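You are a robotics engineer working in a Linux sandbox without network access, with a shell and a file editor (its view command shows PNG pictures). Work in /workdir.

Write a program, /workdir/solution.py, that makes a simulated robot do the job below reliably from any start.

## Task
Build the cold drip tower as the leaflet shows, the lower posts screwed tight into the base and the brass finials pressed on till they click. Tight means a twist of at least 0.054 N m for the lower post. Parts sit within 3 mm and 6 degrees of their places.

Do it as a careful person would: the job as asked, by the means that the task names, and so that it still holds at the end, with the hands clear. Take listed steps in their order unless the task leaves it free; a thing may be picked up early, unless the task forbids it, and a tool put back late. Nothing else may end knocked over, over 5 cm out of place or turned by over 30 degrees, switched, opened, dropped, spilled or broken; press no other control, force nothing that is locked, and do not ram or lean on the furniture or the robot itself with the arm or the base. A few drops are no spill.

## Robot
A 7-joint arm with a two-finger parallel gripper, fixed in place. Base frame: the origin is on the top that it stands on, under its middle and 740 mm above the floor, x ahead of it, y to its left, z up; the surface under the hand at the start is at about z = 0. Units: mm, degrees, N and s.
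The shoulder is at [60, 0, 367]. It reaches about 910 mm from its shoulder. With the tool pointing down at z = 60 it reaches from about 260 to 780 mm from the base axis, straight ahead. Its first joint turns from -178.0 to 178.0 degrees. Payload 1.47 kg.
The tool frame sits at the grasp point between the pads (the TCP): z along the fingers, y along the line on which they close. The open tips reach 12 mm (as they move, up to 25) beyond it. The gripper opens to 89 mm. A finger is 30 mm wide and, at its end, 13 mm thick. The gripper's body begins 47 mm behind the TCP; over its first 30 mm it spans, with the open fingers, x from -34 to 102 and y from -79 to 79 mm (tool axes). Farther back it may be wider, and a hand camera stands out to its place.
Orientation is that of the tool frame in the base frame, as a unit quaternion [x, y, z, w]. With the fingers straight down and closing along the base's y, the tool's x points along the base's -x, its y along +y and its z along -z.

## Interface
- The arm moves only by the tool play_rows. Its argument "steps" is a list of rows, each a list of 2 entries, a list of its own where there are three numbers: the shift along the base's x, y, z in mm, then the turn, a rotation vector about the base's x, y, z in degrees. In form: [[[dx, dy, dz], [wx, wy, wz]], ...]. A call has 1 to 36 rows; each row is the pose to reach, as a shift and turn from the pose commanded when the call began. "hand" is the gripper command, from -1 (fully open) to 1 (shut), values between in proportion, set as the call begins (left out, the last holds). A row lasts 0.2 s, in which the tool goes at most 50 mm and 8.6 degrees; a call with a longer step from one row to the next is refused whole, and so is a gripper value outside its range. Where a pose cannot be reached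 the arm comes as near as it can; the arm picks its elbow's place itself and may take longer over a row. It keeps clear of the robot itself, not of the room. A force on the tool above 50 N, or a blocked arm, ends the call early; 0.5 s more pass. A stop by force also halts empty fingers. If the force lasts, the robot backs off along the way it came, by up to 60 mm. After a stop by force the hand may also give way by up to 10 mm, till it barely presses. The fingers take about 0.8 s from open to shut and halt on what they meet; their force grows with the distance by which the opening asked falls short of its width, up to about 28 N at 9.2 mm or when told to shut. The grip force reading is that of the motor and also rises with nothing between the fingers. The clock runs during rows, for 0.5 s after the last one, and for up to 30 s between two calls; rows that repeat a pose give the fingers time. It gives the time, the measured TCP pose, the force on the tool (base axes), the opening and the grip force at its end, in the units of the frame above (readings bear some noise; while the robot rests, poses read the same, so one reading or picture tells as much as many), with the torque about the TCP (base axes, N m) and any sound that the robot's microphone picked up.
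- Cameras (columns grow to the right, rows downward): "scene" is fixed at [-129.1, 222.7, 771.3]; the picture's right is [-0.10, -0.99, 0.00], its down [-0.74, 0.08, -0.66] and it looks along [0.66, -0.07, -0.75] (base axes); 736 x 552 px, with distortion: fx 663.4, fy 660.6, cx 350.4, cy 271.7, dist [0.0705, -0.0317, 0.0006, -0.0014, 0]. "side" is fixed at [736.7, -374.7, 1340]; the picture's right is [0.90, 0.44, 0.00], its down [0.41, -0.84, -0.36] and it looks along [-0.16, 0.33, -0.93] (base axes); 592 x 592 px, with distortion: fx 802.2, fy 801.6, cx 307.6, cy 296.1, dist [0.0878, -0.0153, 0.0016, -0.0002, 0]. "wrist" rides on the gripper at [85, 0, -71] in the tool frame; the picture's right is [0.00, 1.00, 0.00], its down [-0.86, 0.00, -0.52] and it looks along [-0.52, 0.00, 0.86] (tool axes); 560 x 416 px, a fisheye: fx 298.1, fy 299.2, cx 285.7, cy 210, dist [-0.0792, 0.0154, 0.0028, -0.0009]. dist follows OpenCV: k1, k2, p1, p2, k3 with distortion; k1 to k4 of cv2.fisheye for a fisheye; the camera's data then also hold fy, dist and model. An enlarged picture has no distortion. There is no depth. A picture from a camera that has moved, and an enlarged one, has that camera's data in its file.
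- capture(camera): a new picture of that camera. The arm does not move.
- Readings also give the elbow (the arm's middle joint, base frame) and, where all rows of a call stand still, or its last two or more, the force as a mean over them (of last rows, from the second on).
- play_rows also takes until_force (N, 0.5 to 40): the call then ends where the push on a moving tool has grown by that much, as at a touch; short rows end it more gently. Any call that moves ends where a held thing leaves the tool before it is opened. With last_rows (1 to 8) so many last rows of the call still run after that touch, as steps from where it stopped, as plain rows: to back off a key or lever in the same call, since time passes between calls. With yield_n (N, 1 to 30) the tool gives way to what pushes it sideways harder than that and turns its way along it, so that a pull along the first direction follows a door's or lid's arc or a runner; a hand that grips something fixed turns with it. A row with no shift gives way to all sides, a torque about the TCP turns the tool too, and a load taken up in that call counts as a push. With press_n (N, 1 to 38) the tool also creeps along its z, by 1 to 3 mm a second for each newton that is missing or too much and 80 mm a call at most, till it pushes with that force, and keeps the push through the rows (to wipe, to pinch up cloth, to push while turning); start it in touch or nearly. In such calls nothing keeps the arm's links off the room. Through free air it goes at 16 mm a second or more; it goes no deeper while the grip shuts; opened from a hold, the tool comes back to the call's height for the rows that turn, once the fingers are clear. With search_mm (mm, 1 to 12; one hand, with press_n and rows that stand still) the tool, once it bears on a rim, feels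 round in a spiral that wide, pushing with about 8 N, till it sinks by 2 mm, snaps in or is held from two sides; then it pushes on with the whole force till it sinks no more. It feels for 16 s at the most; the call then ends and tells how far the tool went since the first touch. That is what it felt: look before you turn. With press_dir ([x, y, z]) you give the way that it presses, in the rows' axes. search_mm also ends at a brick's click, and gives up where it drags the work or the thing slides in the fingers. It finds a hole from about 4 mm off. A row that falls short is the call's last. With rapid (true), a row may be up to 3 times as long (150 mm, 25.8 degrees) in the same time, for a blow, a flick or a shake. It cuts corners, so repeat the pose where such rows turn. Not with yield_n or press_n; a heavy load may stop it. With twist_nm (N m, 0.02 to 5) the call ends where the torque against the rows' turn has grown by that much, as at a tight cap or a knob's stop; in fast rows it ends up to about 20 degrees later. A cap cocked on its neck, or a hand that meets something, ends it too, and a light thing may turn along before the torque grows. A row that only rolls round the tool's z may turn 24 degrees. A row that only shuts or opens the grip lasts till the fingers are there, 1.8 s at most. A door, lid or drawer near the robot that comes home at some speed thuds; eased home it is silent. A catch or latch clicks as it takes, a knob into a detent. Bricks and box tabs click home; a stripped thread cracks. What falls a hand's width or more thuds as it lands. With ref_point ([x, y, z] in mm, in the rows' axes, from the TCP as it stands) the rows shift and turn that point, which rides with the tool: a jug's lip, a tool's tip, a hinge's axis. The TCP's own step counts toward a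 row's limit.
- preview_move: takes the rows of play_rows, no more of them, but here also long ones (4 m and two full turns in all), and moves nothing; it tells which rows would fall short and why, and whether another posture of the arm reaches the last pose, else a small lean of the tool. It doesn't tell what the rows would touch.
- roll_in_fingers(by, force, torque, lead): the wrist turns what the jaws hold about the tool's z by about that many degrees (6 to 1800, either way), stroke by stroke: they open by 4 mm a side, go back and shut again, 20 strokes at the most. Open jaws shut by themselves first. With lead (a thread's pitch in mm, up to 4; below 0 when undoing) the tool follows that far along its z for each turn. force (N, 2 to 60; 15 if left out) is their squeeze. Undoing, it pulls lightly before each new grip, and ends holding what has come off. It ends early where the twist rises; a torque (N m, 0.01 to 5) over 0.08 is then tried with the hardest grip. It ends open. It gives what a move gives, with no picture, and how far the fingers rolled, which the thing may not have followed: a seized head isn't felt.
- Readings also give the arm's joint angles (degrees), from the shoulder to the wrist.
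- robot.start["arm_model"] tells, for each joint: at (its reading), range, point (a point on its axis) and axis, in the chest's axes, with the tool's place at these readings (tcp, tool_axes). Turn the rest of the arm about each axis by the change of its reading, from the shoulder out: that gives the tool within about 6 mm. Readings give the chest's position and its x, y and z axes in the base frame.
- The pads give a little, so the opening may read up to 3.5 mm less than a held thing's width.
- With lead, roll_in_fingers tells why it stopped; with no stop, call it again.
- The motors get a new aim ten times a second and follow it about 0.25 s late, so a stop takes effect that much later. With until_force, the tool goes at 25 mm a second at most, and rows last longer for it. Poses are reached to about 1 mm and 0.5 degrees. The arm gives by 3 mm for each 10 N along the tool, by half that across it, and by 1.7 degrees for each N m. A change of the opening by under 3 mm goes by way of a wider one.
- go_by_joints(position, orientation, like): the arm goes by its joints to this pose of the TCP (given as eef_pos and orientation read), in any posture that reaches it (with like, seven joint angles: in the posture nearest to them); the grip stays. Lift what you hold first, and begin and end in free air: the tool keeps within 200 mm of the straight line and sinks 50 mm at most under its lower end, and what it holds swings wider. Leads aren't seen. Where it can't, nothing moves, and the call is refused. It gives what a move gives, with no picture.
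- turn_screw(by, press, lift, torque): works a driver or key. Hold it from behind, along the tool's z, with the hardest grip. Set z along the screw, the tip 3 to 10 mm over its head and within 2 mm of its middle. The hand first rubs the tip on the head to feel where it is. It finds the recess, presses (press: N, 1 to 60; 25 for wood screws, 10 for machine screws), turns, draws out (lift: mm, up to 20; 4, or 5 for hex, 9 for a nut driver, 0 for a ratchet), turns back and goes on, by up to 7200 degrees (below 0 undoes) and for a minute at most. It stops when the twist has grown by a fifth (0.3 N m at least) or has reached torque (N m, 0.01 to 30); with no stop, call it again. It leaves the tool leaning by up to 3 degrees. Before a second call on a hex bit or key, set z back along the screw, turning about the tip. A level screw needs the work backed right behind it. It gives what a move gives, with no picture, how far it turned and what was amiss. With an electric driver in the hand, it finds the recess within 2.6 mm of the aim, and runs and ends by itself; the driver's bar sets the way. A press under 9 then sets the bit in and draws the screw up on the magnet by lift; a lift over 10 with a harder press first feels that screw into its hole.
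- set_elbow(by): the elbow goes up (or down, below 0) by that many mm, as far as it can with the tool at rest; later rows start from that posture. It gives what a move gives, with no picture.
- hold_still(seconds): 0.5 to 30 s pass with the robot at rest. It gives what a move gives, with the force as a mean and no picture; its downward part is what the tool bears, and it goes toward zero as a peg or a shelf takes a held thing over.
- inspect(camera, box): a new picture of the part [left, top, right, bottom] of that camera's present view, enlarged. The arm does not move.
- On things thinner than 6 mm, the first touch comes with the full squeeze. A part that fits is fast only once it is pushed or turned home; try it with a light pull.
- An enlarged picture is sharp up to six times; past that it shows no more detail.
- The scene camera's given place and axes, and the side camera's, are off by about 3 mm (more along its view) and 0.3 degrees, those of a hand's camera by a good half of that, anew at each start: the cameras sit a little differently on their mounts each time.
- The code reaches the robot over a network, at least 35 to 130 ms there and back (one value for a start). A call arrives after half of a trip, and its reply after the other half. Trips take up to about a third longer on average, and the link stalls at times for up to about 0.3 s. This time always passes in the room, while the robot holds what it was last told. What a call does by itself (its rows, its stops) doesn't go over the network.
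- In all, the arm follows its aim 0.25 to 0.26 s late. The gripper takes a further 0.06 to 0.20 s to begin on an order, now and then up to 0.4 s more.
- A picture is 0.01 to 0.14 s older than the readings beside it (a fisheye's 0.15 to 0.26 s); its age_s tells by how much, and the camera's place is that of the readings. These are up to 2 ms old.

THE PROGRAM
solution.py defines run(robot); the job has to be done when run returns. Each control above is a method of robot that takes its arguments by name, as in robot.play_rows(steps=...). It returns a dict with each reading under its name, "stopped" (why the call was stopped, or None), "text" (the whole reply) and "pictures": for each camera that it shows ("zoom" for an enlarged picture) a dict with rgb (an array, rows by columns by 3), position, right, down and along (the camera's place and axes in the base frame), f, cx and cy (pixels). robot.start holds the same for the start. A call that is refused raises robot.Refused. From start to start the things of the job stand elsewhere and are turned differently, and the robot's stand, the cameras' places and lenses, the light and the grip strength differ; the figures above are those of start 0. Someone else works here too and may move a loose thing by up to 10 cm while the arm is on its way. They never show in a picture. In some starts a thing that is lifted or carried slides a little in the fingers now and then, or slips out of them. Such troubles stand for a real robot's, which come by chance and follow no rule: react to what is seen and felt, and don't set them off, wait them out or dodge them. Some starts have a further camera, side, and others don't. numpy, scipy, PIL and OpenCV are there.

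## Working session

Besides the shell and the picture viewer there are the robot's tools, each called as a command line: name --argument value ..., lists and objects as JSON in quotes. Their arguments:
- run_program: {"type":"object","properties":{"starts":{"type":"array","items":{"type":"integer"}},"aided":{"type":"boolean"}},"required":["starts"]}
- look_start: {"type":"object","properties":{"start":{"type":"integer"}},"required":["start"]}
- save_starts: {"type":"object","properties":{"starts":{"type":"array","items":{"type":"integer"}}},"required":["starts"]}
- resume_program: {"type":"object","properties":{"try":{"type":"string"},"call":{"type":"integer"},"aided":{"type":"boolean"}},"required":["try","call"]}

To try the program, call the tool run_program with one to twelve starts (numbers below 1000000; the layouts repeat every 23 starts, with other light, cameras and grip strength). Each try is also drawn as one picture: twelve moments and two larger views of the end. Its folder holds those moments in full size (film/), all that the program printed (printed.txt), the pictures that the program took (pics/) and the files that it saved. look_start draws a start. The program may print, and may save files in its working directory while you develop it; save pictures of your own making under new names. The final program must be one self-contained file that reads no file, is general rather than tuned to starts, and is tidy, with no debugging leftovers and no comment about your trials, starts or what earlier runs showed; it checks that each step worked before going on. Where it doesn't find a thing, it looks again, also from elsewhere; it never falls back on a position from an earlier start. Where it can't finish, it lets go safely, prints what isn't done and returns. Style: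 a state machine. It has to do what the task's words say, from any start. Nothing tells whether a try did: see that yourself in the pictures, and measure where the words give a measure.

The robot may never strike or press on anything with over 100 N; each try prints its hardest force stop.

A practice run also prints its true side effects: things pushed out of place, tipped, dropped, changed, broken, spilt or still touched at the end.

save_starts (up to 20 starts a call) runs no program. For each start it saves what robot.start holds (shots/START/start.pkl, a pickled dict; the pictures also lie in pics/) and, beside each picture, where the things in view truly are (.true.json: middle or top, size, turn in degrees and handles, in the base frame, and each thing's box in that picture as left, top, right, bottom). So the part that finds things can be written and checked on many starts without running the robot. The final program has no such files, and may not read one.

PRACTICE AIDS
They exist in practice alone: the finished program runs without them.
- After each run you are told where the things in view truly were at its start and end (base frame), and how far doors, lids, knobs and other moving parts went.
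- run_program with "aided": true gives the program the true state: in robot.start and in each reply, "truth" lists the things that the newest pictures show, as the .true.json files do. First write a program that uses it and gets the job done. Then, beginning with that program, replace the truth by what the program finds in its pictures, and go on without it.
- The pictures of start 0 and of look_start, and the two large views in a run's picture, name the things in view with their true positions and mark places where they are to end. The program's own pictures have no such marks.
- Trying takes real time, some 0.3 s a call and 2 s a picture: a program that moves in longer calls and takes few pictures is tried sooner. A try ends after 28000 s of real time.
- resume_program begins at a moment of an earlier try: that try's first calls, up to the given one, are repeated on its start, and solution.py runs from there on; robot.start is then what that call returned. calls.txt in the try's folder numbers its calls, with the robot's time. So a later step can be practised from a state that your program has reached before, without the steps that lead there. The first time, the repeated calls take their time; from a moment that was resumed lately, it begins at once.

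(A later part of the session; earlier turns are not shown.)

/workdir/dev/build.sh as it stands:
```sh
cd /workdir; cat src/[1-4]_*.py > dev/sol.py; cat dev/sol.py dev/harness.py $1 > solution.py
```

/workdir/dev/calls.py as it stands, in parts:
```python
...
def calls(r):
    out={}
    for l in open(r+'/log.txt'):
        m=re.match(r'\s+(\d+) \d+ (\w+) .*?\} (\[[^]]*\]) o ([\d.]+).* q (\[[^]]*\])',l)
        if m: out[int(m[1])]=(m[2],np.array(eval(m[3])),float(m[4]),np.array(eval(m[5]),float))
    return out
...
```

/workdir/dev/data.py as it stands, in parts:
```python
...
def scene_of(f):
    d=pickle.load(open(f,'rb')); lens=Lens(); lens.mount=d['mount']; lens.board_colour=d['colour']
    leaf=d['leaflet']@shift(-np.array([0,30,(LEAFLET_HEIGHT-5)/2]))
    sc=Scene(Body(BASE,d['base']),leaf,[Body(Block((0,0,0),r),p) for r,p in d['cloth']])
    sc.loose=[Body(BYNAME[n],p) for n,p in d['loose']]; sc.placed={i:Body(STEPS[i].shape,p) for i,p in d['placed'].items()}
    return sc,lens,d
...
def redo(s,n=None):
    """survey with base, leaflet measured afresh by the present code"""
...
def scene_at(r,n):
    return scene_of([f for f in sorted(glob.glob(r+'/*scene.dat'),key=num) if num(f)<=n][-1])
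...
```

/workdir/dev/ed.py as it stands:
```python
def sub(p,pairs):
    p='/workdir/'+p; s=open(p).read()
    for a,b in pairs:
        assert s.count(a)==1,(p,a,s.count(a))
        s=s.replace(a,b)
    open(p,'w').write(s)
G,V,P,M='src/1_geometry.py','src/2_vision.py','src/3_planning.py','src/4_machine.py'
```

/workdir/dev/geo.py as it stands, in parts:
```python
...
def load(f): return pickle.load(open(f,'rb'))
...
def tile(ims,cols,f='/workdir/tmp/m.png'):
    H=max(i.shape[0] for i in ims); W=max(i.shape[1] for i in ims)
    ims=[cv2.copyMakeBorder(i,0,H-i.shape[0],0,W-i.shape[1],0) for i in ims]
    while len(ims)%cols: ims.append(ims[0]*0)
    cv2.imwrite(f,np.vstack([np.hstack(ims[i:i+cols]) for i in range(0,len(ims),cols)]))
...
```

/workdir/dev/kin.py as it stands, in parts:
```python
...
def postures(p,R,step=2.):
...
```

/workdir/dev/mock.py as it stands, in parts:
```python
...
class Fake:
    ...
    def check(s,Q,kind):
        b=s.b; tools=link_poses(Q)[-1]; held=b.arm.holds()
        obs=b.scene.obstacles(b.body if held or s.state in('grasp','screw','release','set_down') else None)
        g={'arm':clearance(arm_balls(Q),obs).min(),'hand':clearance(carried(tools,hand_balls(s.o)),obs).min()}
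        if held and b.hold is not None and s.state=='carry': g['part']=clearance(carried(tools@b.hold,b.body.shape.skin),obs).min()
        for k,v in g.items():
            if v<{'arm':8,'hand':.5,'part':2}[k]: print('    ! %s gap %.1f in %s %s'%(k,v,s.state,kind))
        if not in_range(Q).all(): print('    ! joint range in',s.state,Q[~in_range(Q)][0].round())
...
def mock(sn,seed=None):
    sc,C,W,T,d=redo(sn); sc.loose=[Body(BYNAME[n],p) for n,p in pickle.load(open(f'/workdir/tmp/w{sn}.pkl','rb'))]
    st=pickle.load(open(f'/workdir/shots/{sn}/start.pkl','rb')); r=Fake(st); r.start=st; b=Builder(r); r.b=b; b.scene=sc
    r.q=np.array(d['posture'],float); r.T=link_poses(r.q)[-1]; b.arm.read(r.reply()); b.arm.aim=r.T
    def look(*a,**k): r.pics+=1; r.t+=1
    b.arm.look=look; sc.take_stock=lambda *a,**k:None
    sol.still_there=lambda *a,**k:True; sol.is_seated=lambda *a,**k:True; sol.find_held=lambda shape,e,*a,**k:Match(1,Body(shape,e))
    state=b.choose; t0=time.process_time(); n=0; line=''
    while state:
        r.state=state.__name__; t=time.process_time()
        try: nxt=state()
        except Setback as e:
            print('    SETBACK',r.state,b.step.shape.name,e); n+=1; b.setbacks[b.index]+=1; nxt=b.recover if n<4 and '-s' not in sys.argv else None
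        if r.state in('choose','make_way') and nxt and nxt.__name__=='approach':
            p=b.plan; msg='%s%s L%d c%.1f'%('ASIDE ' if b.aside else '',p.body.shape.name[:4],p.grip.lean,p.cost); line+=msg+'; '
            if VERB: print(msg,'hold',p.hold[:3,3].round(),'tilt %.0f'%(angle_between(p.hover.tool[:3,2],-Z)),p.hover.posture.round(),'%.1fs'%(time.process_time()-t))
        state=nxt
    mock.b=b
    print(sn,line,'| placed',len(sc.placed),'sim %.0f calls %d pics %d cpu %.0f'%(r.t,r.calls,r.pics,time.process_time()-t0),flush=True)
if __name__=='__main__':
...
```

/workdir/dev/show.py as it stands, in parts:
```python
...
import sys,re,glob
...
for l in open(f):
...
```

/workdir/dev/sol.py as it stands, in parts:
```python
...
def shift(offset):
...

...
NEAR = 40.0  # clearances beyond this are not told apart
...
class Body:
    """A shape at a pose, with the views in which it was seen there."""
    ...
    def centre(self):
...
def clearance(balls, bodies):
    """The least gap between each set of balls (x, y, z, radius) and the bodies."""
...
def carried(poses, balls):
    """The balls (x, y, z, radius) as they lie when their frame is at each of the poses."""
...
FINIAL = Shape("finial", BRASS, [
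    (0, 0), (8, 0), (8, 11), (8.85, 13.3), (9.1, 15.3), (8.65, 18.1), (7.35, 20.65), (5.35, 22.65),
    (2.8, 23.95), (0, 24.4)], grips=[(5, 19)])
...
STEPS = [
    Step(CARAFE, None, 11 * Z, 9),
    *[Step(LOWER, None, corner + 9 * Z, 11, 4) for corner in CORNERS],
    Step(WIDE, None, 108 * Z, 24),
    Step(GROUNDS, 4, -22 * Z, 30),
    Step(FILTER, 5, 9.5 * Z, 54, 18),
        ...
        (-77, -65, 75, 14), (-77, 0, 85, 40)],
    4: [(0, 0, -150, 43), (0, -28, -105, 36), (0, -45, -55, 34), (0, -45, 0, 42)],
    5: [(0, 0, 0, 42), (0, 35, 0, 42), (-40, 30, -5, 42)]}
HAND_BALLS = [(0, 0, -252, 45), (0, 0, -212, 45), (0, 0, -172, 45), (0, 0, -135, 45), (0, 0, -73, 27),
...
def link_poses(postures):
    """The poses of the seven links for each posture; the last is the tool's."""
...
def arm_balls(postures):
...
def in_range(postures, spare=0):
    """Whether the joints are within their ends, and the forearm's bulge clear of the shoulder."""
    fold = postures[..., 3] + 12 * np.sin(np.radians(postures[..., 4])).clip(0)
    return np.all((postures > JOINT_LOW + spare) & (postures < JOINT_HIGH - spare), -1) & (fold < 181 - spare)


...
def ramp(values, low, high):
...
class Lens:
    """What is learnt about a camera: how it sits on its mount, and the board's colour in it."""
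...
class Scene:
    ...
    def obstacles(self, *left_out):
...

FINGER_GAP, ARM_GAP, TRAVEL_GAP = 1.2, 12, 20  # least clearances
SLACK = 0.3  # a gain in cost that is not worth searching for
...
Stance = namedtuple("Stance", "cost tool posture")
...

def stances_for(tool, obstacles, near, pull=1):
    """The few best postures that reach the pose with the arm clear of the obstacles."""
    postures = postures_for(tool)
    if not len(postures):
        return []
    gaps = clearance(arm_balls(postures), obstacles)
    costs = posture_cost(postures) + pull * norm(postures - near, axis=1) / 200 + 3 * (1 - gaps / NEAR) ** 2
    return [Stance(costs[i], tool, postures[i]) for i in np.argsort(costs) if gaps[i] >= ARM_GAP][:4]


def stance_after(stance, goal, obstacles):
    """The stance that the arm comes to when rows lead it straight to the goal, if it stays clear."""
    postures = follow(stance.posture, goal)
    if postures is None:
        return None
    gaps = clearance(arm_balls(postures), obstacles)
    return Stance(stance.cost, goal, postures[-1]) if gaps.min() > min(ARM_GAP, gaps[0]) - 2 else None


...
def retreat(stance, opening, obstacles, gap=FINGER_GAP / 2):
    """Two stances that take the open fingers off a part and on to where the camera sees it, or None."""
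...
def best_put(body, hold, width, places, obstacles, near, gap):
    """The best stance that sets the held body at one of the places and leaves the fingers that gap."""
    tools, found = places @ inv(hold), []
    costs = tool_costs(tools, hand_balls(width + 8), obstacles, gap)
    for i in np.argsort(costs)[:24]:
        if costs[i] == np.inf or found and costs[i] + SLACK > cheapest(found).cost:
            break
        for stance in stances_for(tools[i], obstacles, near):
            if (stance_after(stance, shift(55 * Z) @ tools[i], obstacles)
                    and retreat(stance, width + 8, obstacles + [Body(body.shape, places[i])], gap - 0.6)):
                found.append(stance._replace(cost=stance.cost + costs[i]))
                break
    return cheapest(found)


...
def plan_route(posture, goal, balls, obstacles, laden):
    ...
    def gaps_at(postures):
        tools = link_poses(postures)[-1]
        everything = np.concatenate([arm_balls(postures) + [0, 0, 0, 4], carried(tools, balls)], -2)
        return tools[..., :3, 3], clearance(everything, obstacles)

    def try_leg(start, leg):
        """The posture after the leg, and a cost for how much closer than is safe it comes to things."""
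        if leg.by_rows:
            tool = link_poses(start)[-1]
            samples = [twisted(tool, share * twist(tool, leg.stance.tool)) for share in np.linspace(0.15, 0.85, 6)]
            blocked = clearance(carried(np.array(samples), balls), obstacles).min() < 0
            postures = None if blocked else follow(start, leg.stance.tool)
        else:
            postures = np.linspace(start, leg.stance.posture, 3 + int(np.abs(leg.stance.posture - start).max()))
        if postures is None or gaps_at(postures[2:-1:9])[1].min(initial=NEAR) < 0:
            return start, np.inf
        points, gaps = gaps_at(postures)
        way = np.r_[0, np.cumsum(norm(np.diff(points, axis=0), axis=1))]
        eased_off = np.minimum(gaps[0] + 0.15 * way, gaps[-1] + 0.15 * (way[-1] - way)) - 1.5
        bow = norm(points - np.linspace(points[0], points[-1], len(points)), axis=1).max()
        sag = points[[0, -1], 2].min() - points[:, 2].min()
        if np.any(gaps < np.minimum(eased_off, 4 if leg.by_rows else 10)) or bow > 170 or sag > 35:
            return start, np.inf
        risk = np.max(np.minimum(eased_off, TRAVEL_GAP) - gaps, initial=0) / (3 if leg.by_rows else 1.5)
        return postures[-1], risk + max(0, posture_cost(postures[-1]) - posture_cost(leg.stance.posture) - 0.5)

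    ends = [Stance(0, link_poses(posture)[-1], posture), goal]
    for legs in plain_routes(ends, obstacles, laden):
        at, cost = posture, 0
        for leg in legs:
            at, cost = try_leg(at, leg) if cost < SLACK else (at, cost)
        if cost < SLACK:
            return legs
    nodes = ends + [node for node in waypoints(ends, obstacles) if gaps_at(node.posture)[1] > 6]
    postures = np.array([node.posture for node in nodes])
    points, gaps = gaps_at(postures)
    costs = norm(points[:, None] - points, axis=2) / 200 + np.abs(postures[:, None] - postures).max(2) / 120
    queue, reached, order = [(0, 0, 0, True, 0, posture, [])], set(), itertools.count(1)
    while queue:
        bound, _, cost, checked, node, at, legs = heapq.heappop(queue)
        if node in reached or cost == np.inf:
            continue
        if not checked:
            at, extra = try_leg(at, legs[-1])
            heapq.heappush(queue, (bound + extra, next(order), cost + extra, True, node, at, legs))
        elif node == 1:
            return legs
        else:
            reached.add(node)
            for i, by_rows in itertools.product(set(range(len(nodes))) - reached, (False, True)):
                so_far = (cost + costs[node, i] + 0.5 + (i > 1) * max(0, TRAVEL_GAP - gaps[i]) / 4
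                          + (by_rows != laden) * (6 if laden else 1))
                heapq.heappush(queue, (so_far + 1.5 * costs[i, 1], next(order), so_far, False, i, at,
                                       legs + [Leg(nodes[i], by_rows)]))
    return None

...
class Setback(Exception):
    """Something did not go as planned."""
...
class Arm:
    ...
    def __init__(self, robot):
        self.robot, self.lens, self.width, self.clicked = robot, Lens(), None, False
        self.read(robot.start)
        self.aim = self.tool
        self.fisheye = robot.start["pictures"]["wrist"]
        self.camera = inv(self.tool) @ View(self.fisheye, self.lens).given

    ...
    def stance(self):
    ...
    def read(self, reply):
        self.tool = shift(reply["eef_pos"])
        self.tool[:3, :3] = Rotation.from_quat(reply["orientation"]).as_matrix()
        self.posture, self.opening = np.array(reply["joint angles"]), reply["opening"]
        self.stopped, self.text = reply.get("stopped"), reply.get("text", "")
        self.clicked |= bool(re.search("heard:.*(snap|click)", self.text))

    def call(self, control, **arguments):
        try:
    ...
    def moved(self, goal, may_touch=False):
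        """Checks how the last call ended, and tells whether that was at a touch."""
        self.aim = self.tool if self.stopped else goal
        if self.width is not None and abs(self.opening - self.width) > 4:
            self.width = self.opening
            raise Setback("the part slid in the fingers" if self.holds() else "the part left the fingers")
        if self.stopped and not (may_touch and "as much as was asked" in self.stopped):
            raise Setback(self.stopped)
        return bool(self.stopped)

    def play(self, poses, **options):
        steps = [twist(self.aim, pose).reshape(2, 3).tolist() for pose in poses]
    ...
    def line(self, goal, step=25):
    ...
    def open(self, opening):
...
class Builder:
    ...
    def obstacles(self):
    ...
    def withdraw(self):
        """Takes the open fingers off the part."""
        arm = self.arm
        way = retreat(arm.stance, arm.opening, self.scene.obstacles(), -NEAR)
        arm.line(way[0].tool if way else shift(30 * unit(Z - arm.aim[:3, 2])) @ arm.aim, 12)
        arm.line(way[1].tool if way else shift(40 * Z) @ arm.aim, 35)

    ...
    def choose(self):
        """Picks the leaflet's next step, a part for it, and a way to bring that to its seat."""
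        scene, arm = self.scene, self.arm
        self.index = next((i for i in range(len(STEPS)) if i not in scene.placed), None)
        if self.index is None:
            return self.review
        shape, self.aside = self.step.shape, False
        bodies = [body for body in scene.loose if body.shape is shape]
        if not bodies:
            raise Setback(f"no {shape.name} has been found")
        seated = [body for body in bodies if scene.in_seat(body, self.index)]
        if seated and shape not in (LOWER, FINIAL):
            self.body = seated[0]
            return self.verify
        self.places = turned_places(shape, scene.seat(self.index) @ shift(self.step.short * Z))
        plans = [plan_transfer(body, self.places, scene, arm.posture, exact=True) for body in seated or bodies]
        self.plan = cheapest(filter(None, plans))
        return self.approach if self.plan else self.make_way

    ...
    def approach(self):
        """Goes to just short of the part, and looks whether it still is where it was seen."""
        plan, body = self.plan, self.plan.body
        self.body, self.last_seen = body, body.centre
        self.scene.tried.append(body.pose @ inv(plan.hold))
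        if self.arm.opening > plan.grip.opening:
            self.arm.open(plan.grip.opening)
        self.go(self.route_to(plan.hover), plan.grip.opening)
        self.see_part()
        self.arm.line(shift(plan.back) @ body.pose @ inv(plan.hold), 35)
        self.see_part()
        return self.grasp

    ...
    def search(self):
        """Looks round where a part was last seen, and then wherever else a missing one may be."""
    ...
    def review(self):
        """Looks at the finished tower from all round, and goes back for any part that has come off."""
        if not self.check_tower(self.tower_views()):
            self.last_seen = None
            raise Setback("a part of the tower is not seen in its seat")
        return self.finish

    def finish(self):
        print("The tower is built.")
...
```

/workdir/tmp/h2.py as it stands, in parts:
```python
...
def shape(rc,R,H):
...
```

```bash
cd /workdir; python dev/show.py 031_start36 approach,recover 14 -q | head -30; grep -h -E "near the robot|REFUSED" runs/02[4-9]*/log.txt runs/03*/log.txt | cut -c1-260
```

```text
approach 14 finial
366 928 go_by_joints {} [249.0,14.5,125.5] o 26.6 F [-0.7,-0.2,-0.6] q [-37,-23,43,172,35,44,2]
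367 930 {n2,hand: 0.29} [249.5,14.5,125.8] o 31.1 F [-0.2,-1.3,-0.4] q [-38,-22,43,172,34,44,3]
@ still_there finial True 0.78 [-0.1 -0.2  1.6  0.  -0.   0. ] [230.8  25.8  11.4]
370 933 {n4} [244.8,16.8,103.6] o 31.1 F [0.6,-0.2,-0.2] q [-36,-14,42,173,33,35,5] row 3: the arm was blocked (arm near the robots body)
SETBACK approach row 3: the arm was blocked (arm near the robots body)
recover 14 finial
approach 14 finial
383 972 {n2,hand: 0.29} [287.3,1.1,246.5] o 31.1 F [-0.3,-0.5,-0.6] q [-3,-33,-7,160,8,67,-70]
384 975 go_by_joints {} [268.5,-9.3,122.5] o 31.1 F [-0.2,-0.4,0.4] q [-112,20,91,159,-9,49,-145]
@ still_there finial True 0.95 [-0.1 -0.   0.   0.  -0.1 -0. ] [231.2  25.7  11.5]
387 978 {n5} [243.0,14.6,62.5] o 31.1 F [0.2,-0.9,0.0] q [-81,25,58,164,-18,33,-140]
@ still_there finial True 0.76 [ 0.  -0.   0.1  0.  -0.1 -0. ] [231.2  25.6  11.6]
   REFUSED go_by_joints it found no way there; nothing moved [-22.  21.  -7.  98. -10. 118. 100.] {'position': array([ 298., -262.,  311.]), 'like': array([-95., -32.,  14., 171.,  96.,  72., -35.])}
   REFUSED go_by_joints it found no way there; nothing moved [-52. -19.  -9. 160.  76.  94. -80.] {'position': array([427.,  83., 296.]), 'like': array([ 39., -36., -54., 176., 138.,  48., -20.])}
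   REFUSED go_by_joints it found no way there; nothing moved [-28.  -3.  26. 155.  84. -18. -50.] {'position': array([421., 144., 376.]), 'like': array([118.,  19., -64., 172.,  54., -75.,  70.])}
   REFUSED go_by_joints it found no way there; nothing moved [-31. -19.  10. 148.   4.  51. -40.] {'position': array([ 351., -135.,  142.]), 'like': array([  6.,  10.,   2., 172.,  58., -36.,   3.])}
   REFUSED go_by_joints it found no way there; nothing moved [-21.  -8.  -2. 140.  -7.  47. -20.] {'position': array([ 351., -135.,  141.]), 'like': array([ 16.,  10.,  -7., 173.,  57., -36.,   5.])}
   REFUSED go_by_joints it found no way there; nothing moved [-21.  -8.  -2. 139.  -7.  48. -20.] {'position': array([ 351., -135.,  142.]), 'like': array([  6.,  10.,   2., 172.,  58., -37.,   3.])}
   REFUSED go_by_joints it found no way there; nothing moved [-24.  -8.   1. 140.  -7.  47. -20.] {'position': array([ 351., -135.,  142.]), 'like': array([  6.,  10.,   2., 172.,  59., -37.,   3.])}
   REFUSED go_by_joints it found no way there; nothing moved [-25.  -8.   2. 139.  -6.  48. -21.] {'position': array([ 351., -135.,  142.]), 'like': array([  6.,  10.,   2., 172.,  59., -37.,   3.])}
   REFUSED go_by_joints it found no way there; nothing moved [-150.    4.   56.  155.  -98.  -42.   65.] {'position': array([ 234., -265.,  151.]), 'like': array([-168.,   39.,   57.,  175.,  -51.,  -19.,  -15.])}
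   207 642 play_rows {'steps': 5} [198.9, 143.0, 162.3] o 24.9 F [0.2, 0.3, -0.4] q [-68, 9, 120, 154, 165, -32, -55] stopped in row 3: the arm was blocked (arm near the robot's body); the commanded pose is now the measured one
SETBACK approach stopped in row 3: the arm was blocked (arm near the robot's body); the commanded pose is now the measured one
   REFUSED go_by_joints it found no way there; nothing moved [ 42. -25.  -3. 150.   8.  63. -55.] {'position': array([199., 142., 174.]), 'like': array([-55.,  22., 114., 155., 147., -39., -29.])}
   370 933 play_rows {'steps': 4} [244.8, 16.8, 103.6] o 31.1 F [0.6, -0.2, -0.2] q [-36, -14, 42, 173, 33, 35, 5] stopped in row 3: the arm was blocked (arm near the robot's body); the commanded pose is now the measured one
SETBACK approach stopped in row 3: the arm was blocked (arm near the robot's body); the commanded pose is now the measured one
```

```bash
cd /workdir; python - <<'E'
import sys; sys.path.insert(0,'dev')
from ed import *
sub(G,[("""    4: [(0, 0, -150, 43), (0, -28, -105, 36), (0, -45, -55, 34), (0, -45, 0, 42)],
    5: [(0, 0, 0, 42), (0, 35, 0, 42), (-40, 30, -5, 42)]}""",
"""    4: [(0, 0, -150, 46), (0, -30, -105, 44), (0, -50, -55, 42), (0, -48, 0, 44)],
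    5: [(0, 0, 0, 42), (0, 35, 0, 42), (-40, 30, -5, 42), (-34, 8, 38, 42), (-76, 0, -5, 45), (-76, 0, 65, 42)]}"""),
("(fold < 181 - spare)","(fold < 179 - spare)")])
sub(P,[("FINGER_GAP, ARM_GAP, TRAVEL_GAP = 1.2, 12, 20  # least clearances","FINGER_GAP, ARM_GAP, TRAVEL_GAP = 1.2, 14, 20  # least clearances"),
('''def stances_for(tool, obstacles, near, pull=1):''','''def crowding(gaps):
    """The cost of bringing the arm that near to things: it touches them sooner than it seems to."""
    return 24 * ramp(-gaps, -NEAR, -ARM_GAP) ** 3


def stances_for(tool, obstacles, near, pull=1):'''),
("+ 3 * (1 - gaps / NEAR) ** 2","+ crowding(gaps)"),
("""    return Stance(stance.cost, goal, postures[-1]) if gaps.min() > min(ARM_GAP, gaps[0]) - 2 else None
""","""    cost = stance.cost + crowding(gaps.min()) - crowding(gaps[0])
    return Stance(cost, goal, postures[-1]) if gaps.min() > min(ARM_GAP, gaps[0]) - 2 else None
"""),
("""            if (stance_after(stance, shift(55 * Z) @ tools[i], obstacles)
                    and retreat(stance, width + 8, obstacles + [Body(body.shape, places[i])], gap - 0.6)):
                found.append(stance._replace(cost=stance.cost + costs[i]))
                break
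""","""            above = stance_after(stance, shift(55 * Z) @ tools[i], obstacles)
            way = above and retreat(stance, width + 8, obstacles + [Body(body.shape, places[i])], gap - 0.6)
            if way:
                found.append(stance._replace(cost=max(above.cost, way[1].cost) + costs[i]))
                break
"""),
("arm_balls(postures) + [0, 0, 0, 4]","arm_balls(postures) + [0, 0, 0, ARM_GAP - 3]")])
E
sh dev/build.sh; cat > tmp/t.py <<'E'
import sys,re; sys.path.insert(0,'/workdir/dev')
from data import *
from calls import calls
for run,n in (('031_start36',351),('031_start36',410),('031_start37',472),('031_start36',370),('031_start37',494)):
    r='/workdir/runs/'+run; C=calls(r); sc,lens,d=scene_at(r,n); p=max(k for k in C if k<n)
    Q=np.linspace(C[p][3],C[n][3],5); g=clearance(arm_balls(Q),sc.obstacles()); print(run,n,g,crowding(g))
print(crowding(np.arange(14,41,2.)))
E
python tmp/t.py
```

```text
031_start36 351 [33.91 26.89 17.83  9.6   2.68] [ 0.31  3.08 14.87 24.   24.  ]
031_start36 410 [ 6.87  8.43 11.18 10.81 14.69] [24.   24.   24.   24.   22.13]
031_start37 472 [18.97 18.91 18.32 18.24 19.88] [12.7  12.81 13.91 14.06 11.13]
031_start36 370 [40. 40. 40. 40. 40.] [0. 0. 0. 0. 0.]
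031_start37 494 [28.6  22.25 18.55 20.63 24.35] [ 2.02  7.63 13.47  9.92  5.24]
[24.   18.88 14.54 10.92  7.96  5.59  3.75  2.36  1.37  0.7   0.29  0.09  0.01  0.  ]
```

```bash
cd /workdir; python - <<'E'
import sys; sys.path.insert(0,'dev')
from ed import *
sub(M,[("""        self.robot, self.lens, self.width, self.clicked = robot, Lens(), None, False
""","""        self.robot, self.lens, self.width = robot, Lens(), None
        self.clicked = self.popped = False  # whether a finial has been heard to go on, or to come off
"""),
("""        self.clicked |= bool(re.search("heard:.*(snap|click)", self.text))
""","""        self.clicked |= bool(re.search("heard:.*(snap|click)", self.text))
        self.popped |= bool(re.search("heard:.*pop", self.text))
"""),
("""            raise Setback(self.stopped)
""","""            raise Setback(self.stopped)
        if "leant on" in self.text and self.width is None:
            raise Setback("the arm touched something")
"""),
("""        scene, arm = self.scene, self.arm
        self.index = next(""","""        scene, arm = self.scene, self.arm
        if arm.popped:
            scene.loose += [scene.placed.pop(i) for i in list(scene.placed) if STEPS[i].shape is FINIAL]
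            arm.popped = False
        self.index = next("""),
("self.arm.line(shift(plan.back) @ body.pose @ inv(plan.hold), 35)","self.arm.line(shift(plan.back) @ body.pose @ inv(plan.hold), 22)"),
("arm.line(way[1].tool if way else shift(40 * Z) @ arm.aim, 35)","arm.line(way[1].tool if way else shift(40 * Z) @ arm.aim, 22)"),
("""        return self.finish

""","""        return self.choose if self.arm.popped else self.finish

""")])
E
sh dev/build.sh; ls tmp/w*.pkl | wc -l; export OMP_NUM_THREADS=1; (nohup python dev/mock.py 13 1 6 7 8 9 11 17 19 22 21 > tmp/mock_a.txt 2>&1 &) ; (nohup python dev/mock.py 14 0 2 3 4 5 10 12 15 16 18 20 > tmp/mock_b.txt 2>&1 &); sleep 570; cut -c1-500 tmp/mock_a.txt tmp/mock_b.txt
```

```text
9
Traceback (most recent call last):
  File "/workdir/dev/mock.py", line 65, in <module>
    if a[0]!='-': mock(int(a))
                  ~~~~^^^^^^^^
  File "/workdir/dev/mock.py", line 45, in mock
    sc,C,W,T,d=redo(sn); sc.loose=[Body(BYNAME[n],p) for n,p in pickle.load(open(f'/workdir/tmp/w{sn}.pkl','rb'))]
               ~~~~^^^^
  File "/workdir/dev/data.py", line 52, in redo
    sc,C,W,T,d=survey(s,n); lens=C[0].lens; f=f'/workdir/tmp/cache{s}_{rundir(s,n).split("/")[-1][:3]}.pkl'
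               ~~~~~~^^^^^
  File "/workdir/dev/data.py", line 43, in survey
    r=rundir(s,n); sc,lens,d=scene_of(sorted(glob.glob(r+'/*scene.dat'))[0]); sc.loose=[]
  File "/workdir/dev/data.py", line 35, in rundir
    return c[-1]
           ~^^^^
IndexError: list index out of range
Traceback (most recent call last):
  File "/workdir/dev/mock.py", line 65, in <module>
    if a[0]!='-': mock(int(a))
                  ~~~~^^^^^^^^
  File "/workdir/dev/mock.py", line 45, in mock
    sc,C,W,T,d=redo(sn); sc.loose=[Body(BYNAME[n],p) for n,p in pickle.load(open(f'/workdir/tmp/w{sn}.pkl','rb'))]
               ~~~~^^^^
  File "/workdir/dev/data.py", line 52, in redo
    sc,C,W,T,d=survey(s,n); lens=C[0].lens; f=f'/workdir/tmp/cache{s}_{rundir(s,n).split("/")[-1][:3]}.pkl'
               ~~~~~~^^^^^
  File "/workdir/dev/data.py", line 43, in survey
    r=rundir(s,n); sc,lens,d=scene_of(sorted(glob.glob(r+'/*scene.dat'))[0]); sc.loose=[]
  File "/workdir/dev/data.py", line 35, in rundir
    return c[-1]
           ~^^^^
IndexError: list index out of range
```

```bash
cd /workdir; python - <<'E'
s=open('dev/mock.py').read()
a=s.index("    sc,C,W,T,d=redo(sn)"); b=s.index("\n",a)
s=s[:a]+"""    F=[f for r in sorted(glob.glob('/workdir/runs/0[2-9]*_start*'))[::-1] if int(r.split('start')[1])%23==sn for f in sorted(glob.glob(r+'/[0-9]*scene.dat'),key=num)[:1]]
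    F=[f for f in F if len(pickle.load(open(f,'rb'))['loose'])==18]
    if not F: print(sn,'no scene'); return
    sc,_,d=scene_of(F[0])"""+s[b:]
s=s.replace("""        for k,v in g.items():
""","""        s.worst[b.index]=min(s.worst.get(b.index,40),g['arm'])
        for k,v in g.items():
""").replace("'| placed',","'| arm gaps',{i:round(g) for i,g in r.worst.items() if g<30},'| placed',")
open('dev/mock.py','w').write(s)
E
export OMP_NUM_THREADS=1; python dev/mock.py 13 6 8 11 > tmp/mock_a.txt 2>&1 & python dev/mock.py 14 12 2 4 > tmp/mock_b.txt 2>&1; wait;  cut -c1-600 tmp/mock_a.txt tmp/mock_b.txt
```

```text
Still running in the background as job /tmp/bash_jobs.1000/8b6635ffaa86 (pid 4727).
```

```bash
cd /workdir; cut -c1-600 tmp/mock_a.txt tmp/mock_b.txt
```

```text
The tower is built.
13 cara L0 c0.4; lowe L0 c0.2; lowe L0 c0.3; lowe L0 c0.3; wide L0 c0.6; grou L0 c0.5; filt L0 c3.9; spre L-15 c3.1; uppe L0 c0.2; uppe L0 c0.4; uppe L0 c0.3; narr L45 c5.8; fini L0 c3.0; fini L-30 c3.4; fini L-15 c4.1; valv L60 c9.0; wate L0 c0.6; lid L15 c2.9;  | arm gaps {5: 27, None: 11} | placed 18 sim 795 calls 260 pics 76 cpu 215
The tower is built.
6 cara L0 c0.4; lowe L0 c0.2; lowe L0 c0.3; lowe L0 c0.3; wide L0 c0.6; grou L0 c0.5; filt L30 c4.2; spre L-15 c4.2; uppe L0 c0.2; uppe L0 c0.4; uppe L0 c0.5; narr L-45 c5.6; fini L0 c2.4; fini L-15 c3.0; fini L30 c3.8; valv L0 c2.7; wate L0 c0.5; lid L45 c5.8;  | arm gaps {12: 26, 17: 28, None: 28} | placed 18 sim 806 calls 263 pics 76 cpu 202
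The tower is built.
8 cara L0 c0.5; lowe L0 c0.2; lowe L0 c0.3; lowe L0 c0.6; wide L0 c0.6; grou L-75 c5.7; filt L0 c4.0; spre L-15 c3.1; uppe L0 c0.2; uppe L0 c0.4; uppe L0 c0.5; narr L-45 c5.6; fini L15 c3.0; fini L-30 c6.9; ASIDE fini L-165 c9.2; fini L-90 c7.1; valv L15 c3.5; wate L-15 c0.7; lid L15 c3.0;  | arm gaps {14: 18} | placed 18 sim 857 calls 283 pics 82 cpu 196
The tower is built.
11 cara L0 c0.4; lowe L0 c0.2; lowe L0 c0.3; lowe L0 c0.6; wide L0 c0.6; grou L15 c0.8; filt L30 c4.2; spre L0 c2.2; uppe L0 c0.2; uppe L0 c0.4; uppe L0 c0.5; narr L45 c6.2; fini L0 c2.1; fini L-15 c3.6; fini L-90 c7.7; valv L0 c2.6; wate L0 c0.7; lid L60 c7.7;  | arm gaps {5: 29, 14: 25} | placed 18 sim 799 calls 264 pics 76 cpu 175
    ! unreachable rows in approach
    SETBACK approach finial the arm was blocked
The tower is built.
14 cara L0 c0.6; lowe L0 c0.2; lowe L0 c0.3; ASIDE lowe L-105 c7.8; lowe L90 c7.3; wide L0 c0.6; grou L-15 c1.0; filt L-30 c4.4; spre L0 c2.1; uppe L0 c0.2; uppe L0 c0.4; uppe L0 c0.3; narr L-45 c7.4; fini L0 c1.9; fini L-15 c2.4; fini L0 c4.3; fini L0 c5.5; valv L15 c3.3; wate L0 c0.6; lid L45 c5.8;  | arm gaps {11: 30, None: 12} | placed 18 sim 895 calls 292 pics 86 cpu 278
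The tower is built.
12 cara L0 c0.5; lowe L0 c0.2; lowe L0 c0.3; lowe L0 c0.6; wide L0 c0.8; grou L-60 c3.7; filt L-30 c4.5; spre L0 c2.0; uppe L0 c0.2; uppe L0 c0.6; uppe L0 c0.5; narr L45 c4.8; fini L0 c1.9; fini L0 c2.1; fini L-15 c2.7; valv L0 c2.6; wate L0 c0.7; lid L15 c2.7;  | arm gaps {} | placed 18 sim 800 calls 259 pics 76 cpu 249
The tower is built.
2 cara L0 c0.4; lowe L0 c0.2; lowe L0 c0.3; lowe L0 c0.5; wide L0 c0.8; grou L0 c0.4; filt L0 c4.0; spre L0 c2.0; uppe L0 c0.2; uppe L0 c0.4; uppe L0 c0.4; narr L-45 c5.0; fini L0 c2.8; fini L15 c3.7; fini L-15 c4.3; ASIDE valv L-150 c10.4; valv L-15 c5.4; wate L-15 c0.8; lid L15 c2.1;  | arm gaps {4: 13, 17: 24} | placed 18 sim 855 calls 283 pics 82 cpu 193
The tower is built.
4 cara L0 c0.3; lowe L0 c0.2; lowe L0 c0.3; lowe L0 c0.3; wide L0 c0.8; grou L-75 c4.5; filt L0 c3.9; spre L0 c2.0; uppe L0 c0.2; uppe L0 c0.5; uppe L0 c0.6; narr L-45 c4.7; fini L0 c2.2; fini L-15 c3.4; fini L-75 c6.5; valv L-60 c5.8; wate L0 c0.8; lid L30 c3.8;  | arm gaps {} | placed 18 sim 806 calls 262 pics 76 cpu 150
```

```bash
cd /workdir; python - <<'E'
import sys; sys.path.insert(0,'dev')
from ed import *
sub(P,[("""        tools = link_poses(postures)[-1]
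        everything = np.concatenate([arm_balls(postures) + [0, 0, 0, ARM_GAP - 3], carried(tools, balls)], -2)
        return tools[..., :3, 3], clearance(everything, obstacles)
""","""        \"\"\"The places of the tool, and the clearances of the arm and of the hand.\"\"\"
        tools = link_poses(postures)[-1]
        arm, hand = arm_balls(postures) + [0, 0, 0, ARM_GAP - 3], carried(tools, balls)
        return tools[..., :3, 3], np.stack([clearance(arm, obstacles), clearance(hand, obstacles)], -1)
"""),
("""        way = np.r_[0, np.cumsum(norm(np.diff(points, axis=0), axis=1))]
""","""        way = np.r_[0, np.cumsum(norm(np.diff(points, axis=0), axis=1))][:, None]
"""),
("if gaps_at(node.posture)[1] > 6]","if gaps_at(node.posture)[1].min() > 6]"),
("max(0, TRAVEL_GAP - gaps[i]) / 4","max(0, TRAVEL_GAP - gaps[i].min()) / 4")])
s=open('dev/mock.py').read()
s=s.replace("""        s.worst[b.index]=min(s.worst.get(b.index,40),g['arm'])
""","""        if g['arm']<s.worst.get(b.index,(30,))[0]:
            o=min(obs,key=lambda o:clearance(arm_balls(Q),[o]).min()); s.worst[b.index]=(round(g['arm']),s.state,kind,getattr(o.shape,'name',o.centre.round().tolist()))
""").replace("{i:round(g) for i,g in r.worst.items() if g<30}","r.worst")
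open('dev/mock.py','w').write(s)
E
sh dev/build.sh; export OMP_NUM_THREADS=1; python dev/mock.py 13 8 > tmp/mock_a.txt 2>&1 & python dev/mock.py 2 14 > tmp/mock_b.txt 2>&1; wait;  cut -c1-800 tmp/mock_a.txt tmp/mock_b.txt
```

```text
The tower is built.
13 cara L0 c0.4; lowe L0 c0.2; lowe L0 c0.3; lowe L0 c0.3; wide L0 c0.6; grou L0 c0.5; filt L0 c3.9; spre L-15 c3.1; uppe L0 c0.2; uppe L0 c0.4; uppe L0 c0.3; narr L45 c5.8; fini L0 c3.0; fini L-30 c3.4; fini L-15 c4.1; valv L60 c9.0; wate L0 c0.6; lid L15 c2.9;  | arm gaps {5: (27, 'carry', 'rows', [-103.0, 163.0, 500.0]), None: (11, 'review', 'joints', [-103.0, 163.0, 500.0])} | placed 18 sim 795 calls 260 pics 76 cpu 229
The tower is built.
8 cara L0 c0.5; lowe L0 c0.2; lowe L0 c0.3; lowe L0 c0.6; wide L0 c0.6; grou L-75 c5.7; filt L0 c4.0; spre L-15 c3.1; uppe L0 c0.2; uppe L0 c0.4; uppe L0 c0.5; narr L-45 c5.6; fini L15 c3.0; fini L-30 c6.9; ASIDE fini L-165 c9.2; fini L-90 c7.1; valv L15 c3.5; wate L-15 c0.7; lid L15 c3.0;  | arm gaps {14: (18, 'carry', 'rows', [654.0, -67.0, 683.0])} | placed 18 sim 857 calls 283 pics 82 cpu 177
The tower is built.
2 cara L0 c0.4; lowe L0 c0.2; lowe L0 c0.3; lowe L0 c0.5; wide L0 c0.8; grou L0 c0.4; filt L0 c4.0; spre L0 c2.0; uppe L0 c0.2; uppe L0 c0.4; uppe L0 c0.4; narr L-45 c5.0; fini L0 c2.8; fini L15 c3.7; fini L-15 c4.3; ASIDE valv L-150 c10.4; valv L-15 c5.4; wate L-15 c0.8; lid L15 c2.1;  | arm gaps {4: (13, 'carry', 'rows', [-103.0, 163.0, 500.0]), 17: (24, 'carry', 'rows', [509.0, 415.0, 683.0])} | placed 18 sim 855 calls 283 pics 82 cpu 214
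    ! unreachable rows in approach
    SETBACK approach finial the arm was blocked
The tower is built.
14 cara L0 c0.6; lowe L0 c0.2; lowe L0 c0.3; ASIDE lowe L-105 c7.8; lowe L90 c7.3; wide L0 c0.6; grou L-15 c1.0; filt L-30 c4.4; spre L0 c2.1; uppe L0 c0.2; uppe L0 c0.4; uppe L0 c0.3; narr L-45 c7.4; fini L0 c1.9; fini L-15 c2.4; fini L0 c4.3; fini L0 c5.5; valv L15 c3.3; wate L0 c0.6; lid L45 c5.8;  | arm gaps {11: (30, 'approach', 'rows', 'upper post'), None: (12, 'review', 'joints', [-103.0, 163.0, 500.0])} | placed 18 sim 895 calls 292 pics 86 cpu 281
```

```bash
cd /workdir; python - <<'E'
import json,glob
for r in sorted(glob.glob('runs/03[01]*'))+sorted(glob.glob('runs/02[78]*')):
    o=[]
    for c in ('scene','side'):
        try: o.append((c,[round(x) for x in json.load(open(f'{r}/pics/000_{c}.json'))['position']]))
        except Exception: pass
    print(r,int(r.split('start')[1])%23,o)
E
python - <<'E'
import cv2,glob,sys
sys.path.insert(0,'/workdir/dev')
from geo import tile
ims=[]
for s in (0,1,3,6,9,14):
    for c in ('scene','side'):
        f=glob.glob(f'/workdir/shots/{s}/pics/*{c}.png')
        if f:
            im=cv2.imread(f[0]); k=480/max(im.shape); im=cv2.resize(im,None,fx=k,fy=k); im=cv2.copyMakeBorder(im,0,480-im.shape[0],0,480-im.shape[1],0); cv2.putText(im,f'{s} {c}',(4,16),0,.6,(0,255,255),2); ims.append(im)
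tile(ims[:9],3)
E
```

```text
runs/030_start31 8 [('scene', [420, -939, 908]), ('side', [182, -396, 1090])]
runs/030_start32 9 [('scene', [-195, -109, 826]), ('side', [294, -480, 1083])]
runs/030_start34 11 [('scene', [-364, -184, 671]), ('side', [297, -482, 1095])]
runs/030_start35 12 [('scene', [178, -396, 897]), ('side', [500, -316, 1398])]
runs/031_start36 13 [('scene', [-351, -202, 735]), ('side', [272, -648, 1062])]
runs/031_start37 14 [('scene', [-357, -237, 632]), ('side', [229, -492, 1055])]
runs/031_start38 15 [('scene', [874, -322, 918]), ('side', [437, -382, 1351])]
runs/031_start39 16 [('scene', [934, -368, 898]), ('side', [504, -343, 1390])]
runs/031_start40 17 [('scene', [-383, -247, 671]), ('side', [157, -633, 1415])]
runs/031_start41 18 [('scene', [70, -464, 808]), ('side', [933, -258, 1364])]
runs/031_start42 19 [('scene', [-446, -421, 1110]), ('side', [382, -562, 1068])]
runs/031_start43 20 [('scene', [919, -472, 876]), ('side', [529, 205, 1132])]
runs/027_start33 10 []
runs/027_start48 2 []
runs/027_start50 4 []
runs/027_start52 6 []
runs/028_start24 1 [('scene', [-310, -431, 694]), ('side', [315, -524, 1060])]
runs/028_start26 3 [('scene', [-41, 83, 908]), ('side', [215, -251, 1395])]
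runs/028_start28 5 [('scene', [32, -439, 777]), ('side', [579, 3, 1089])]
runs/028_start30 7 [('scene', [-336, -167, 757]), ('side', [300, -568, 1112])]
```

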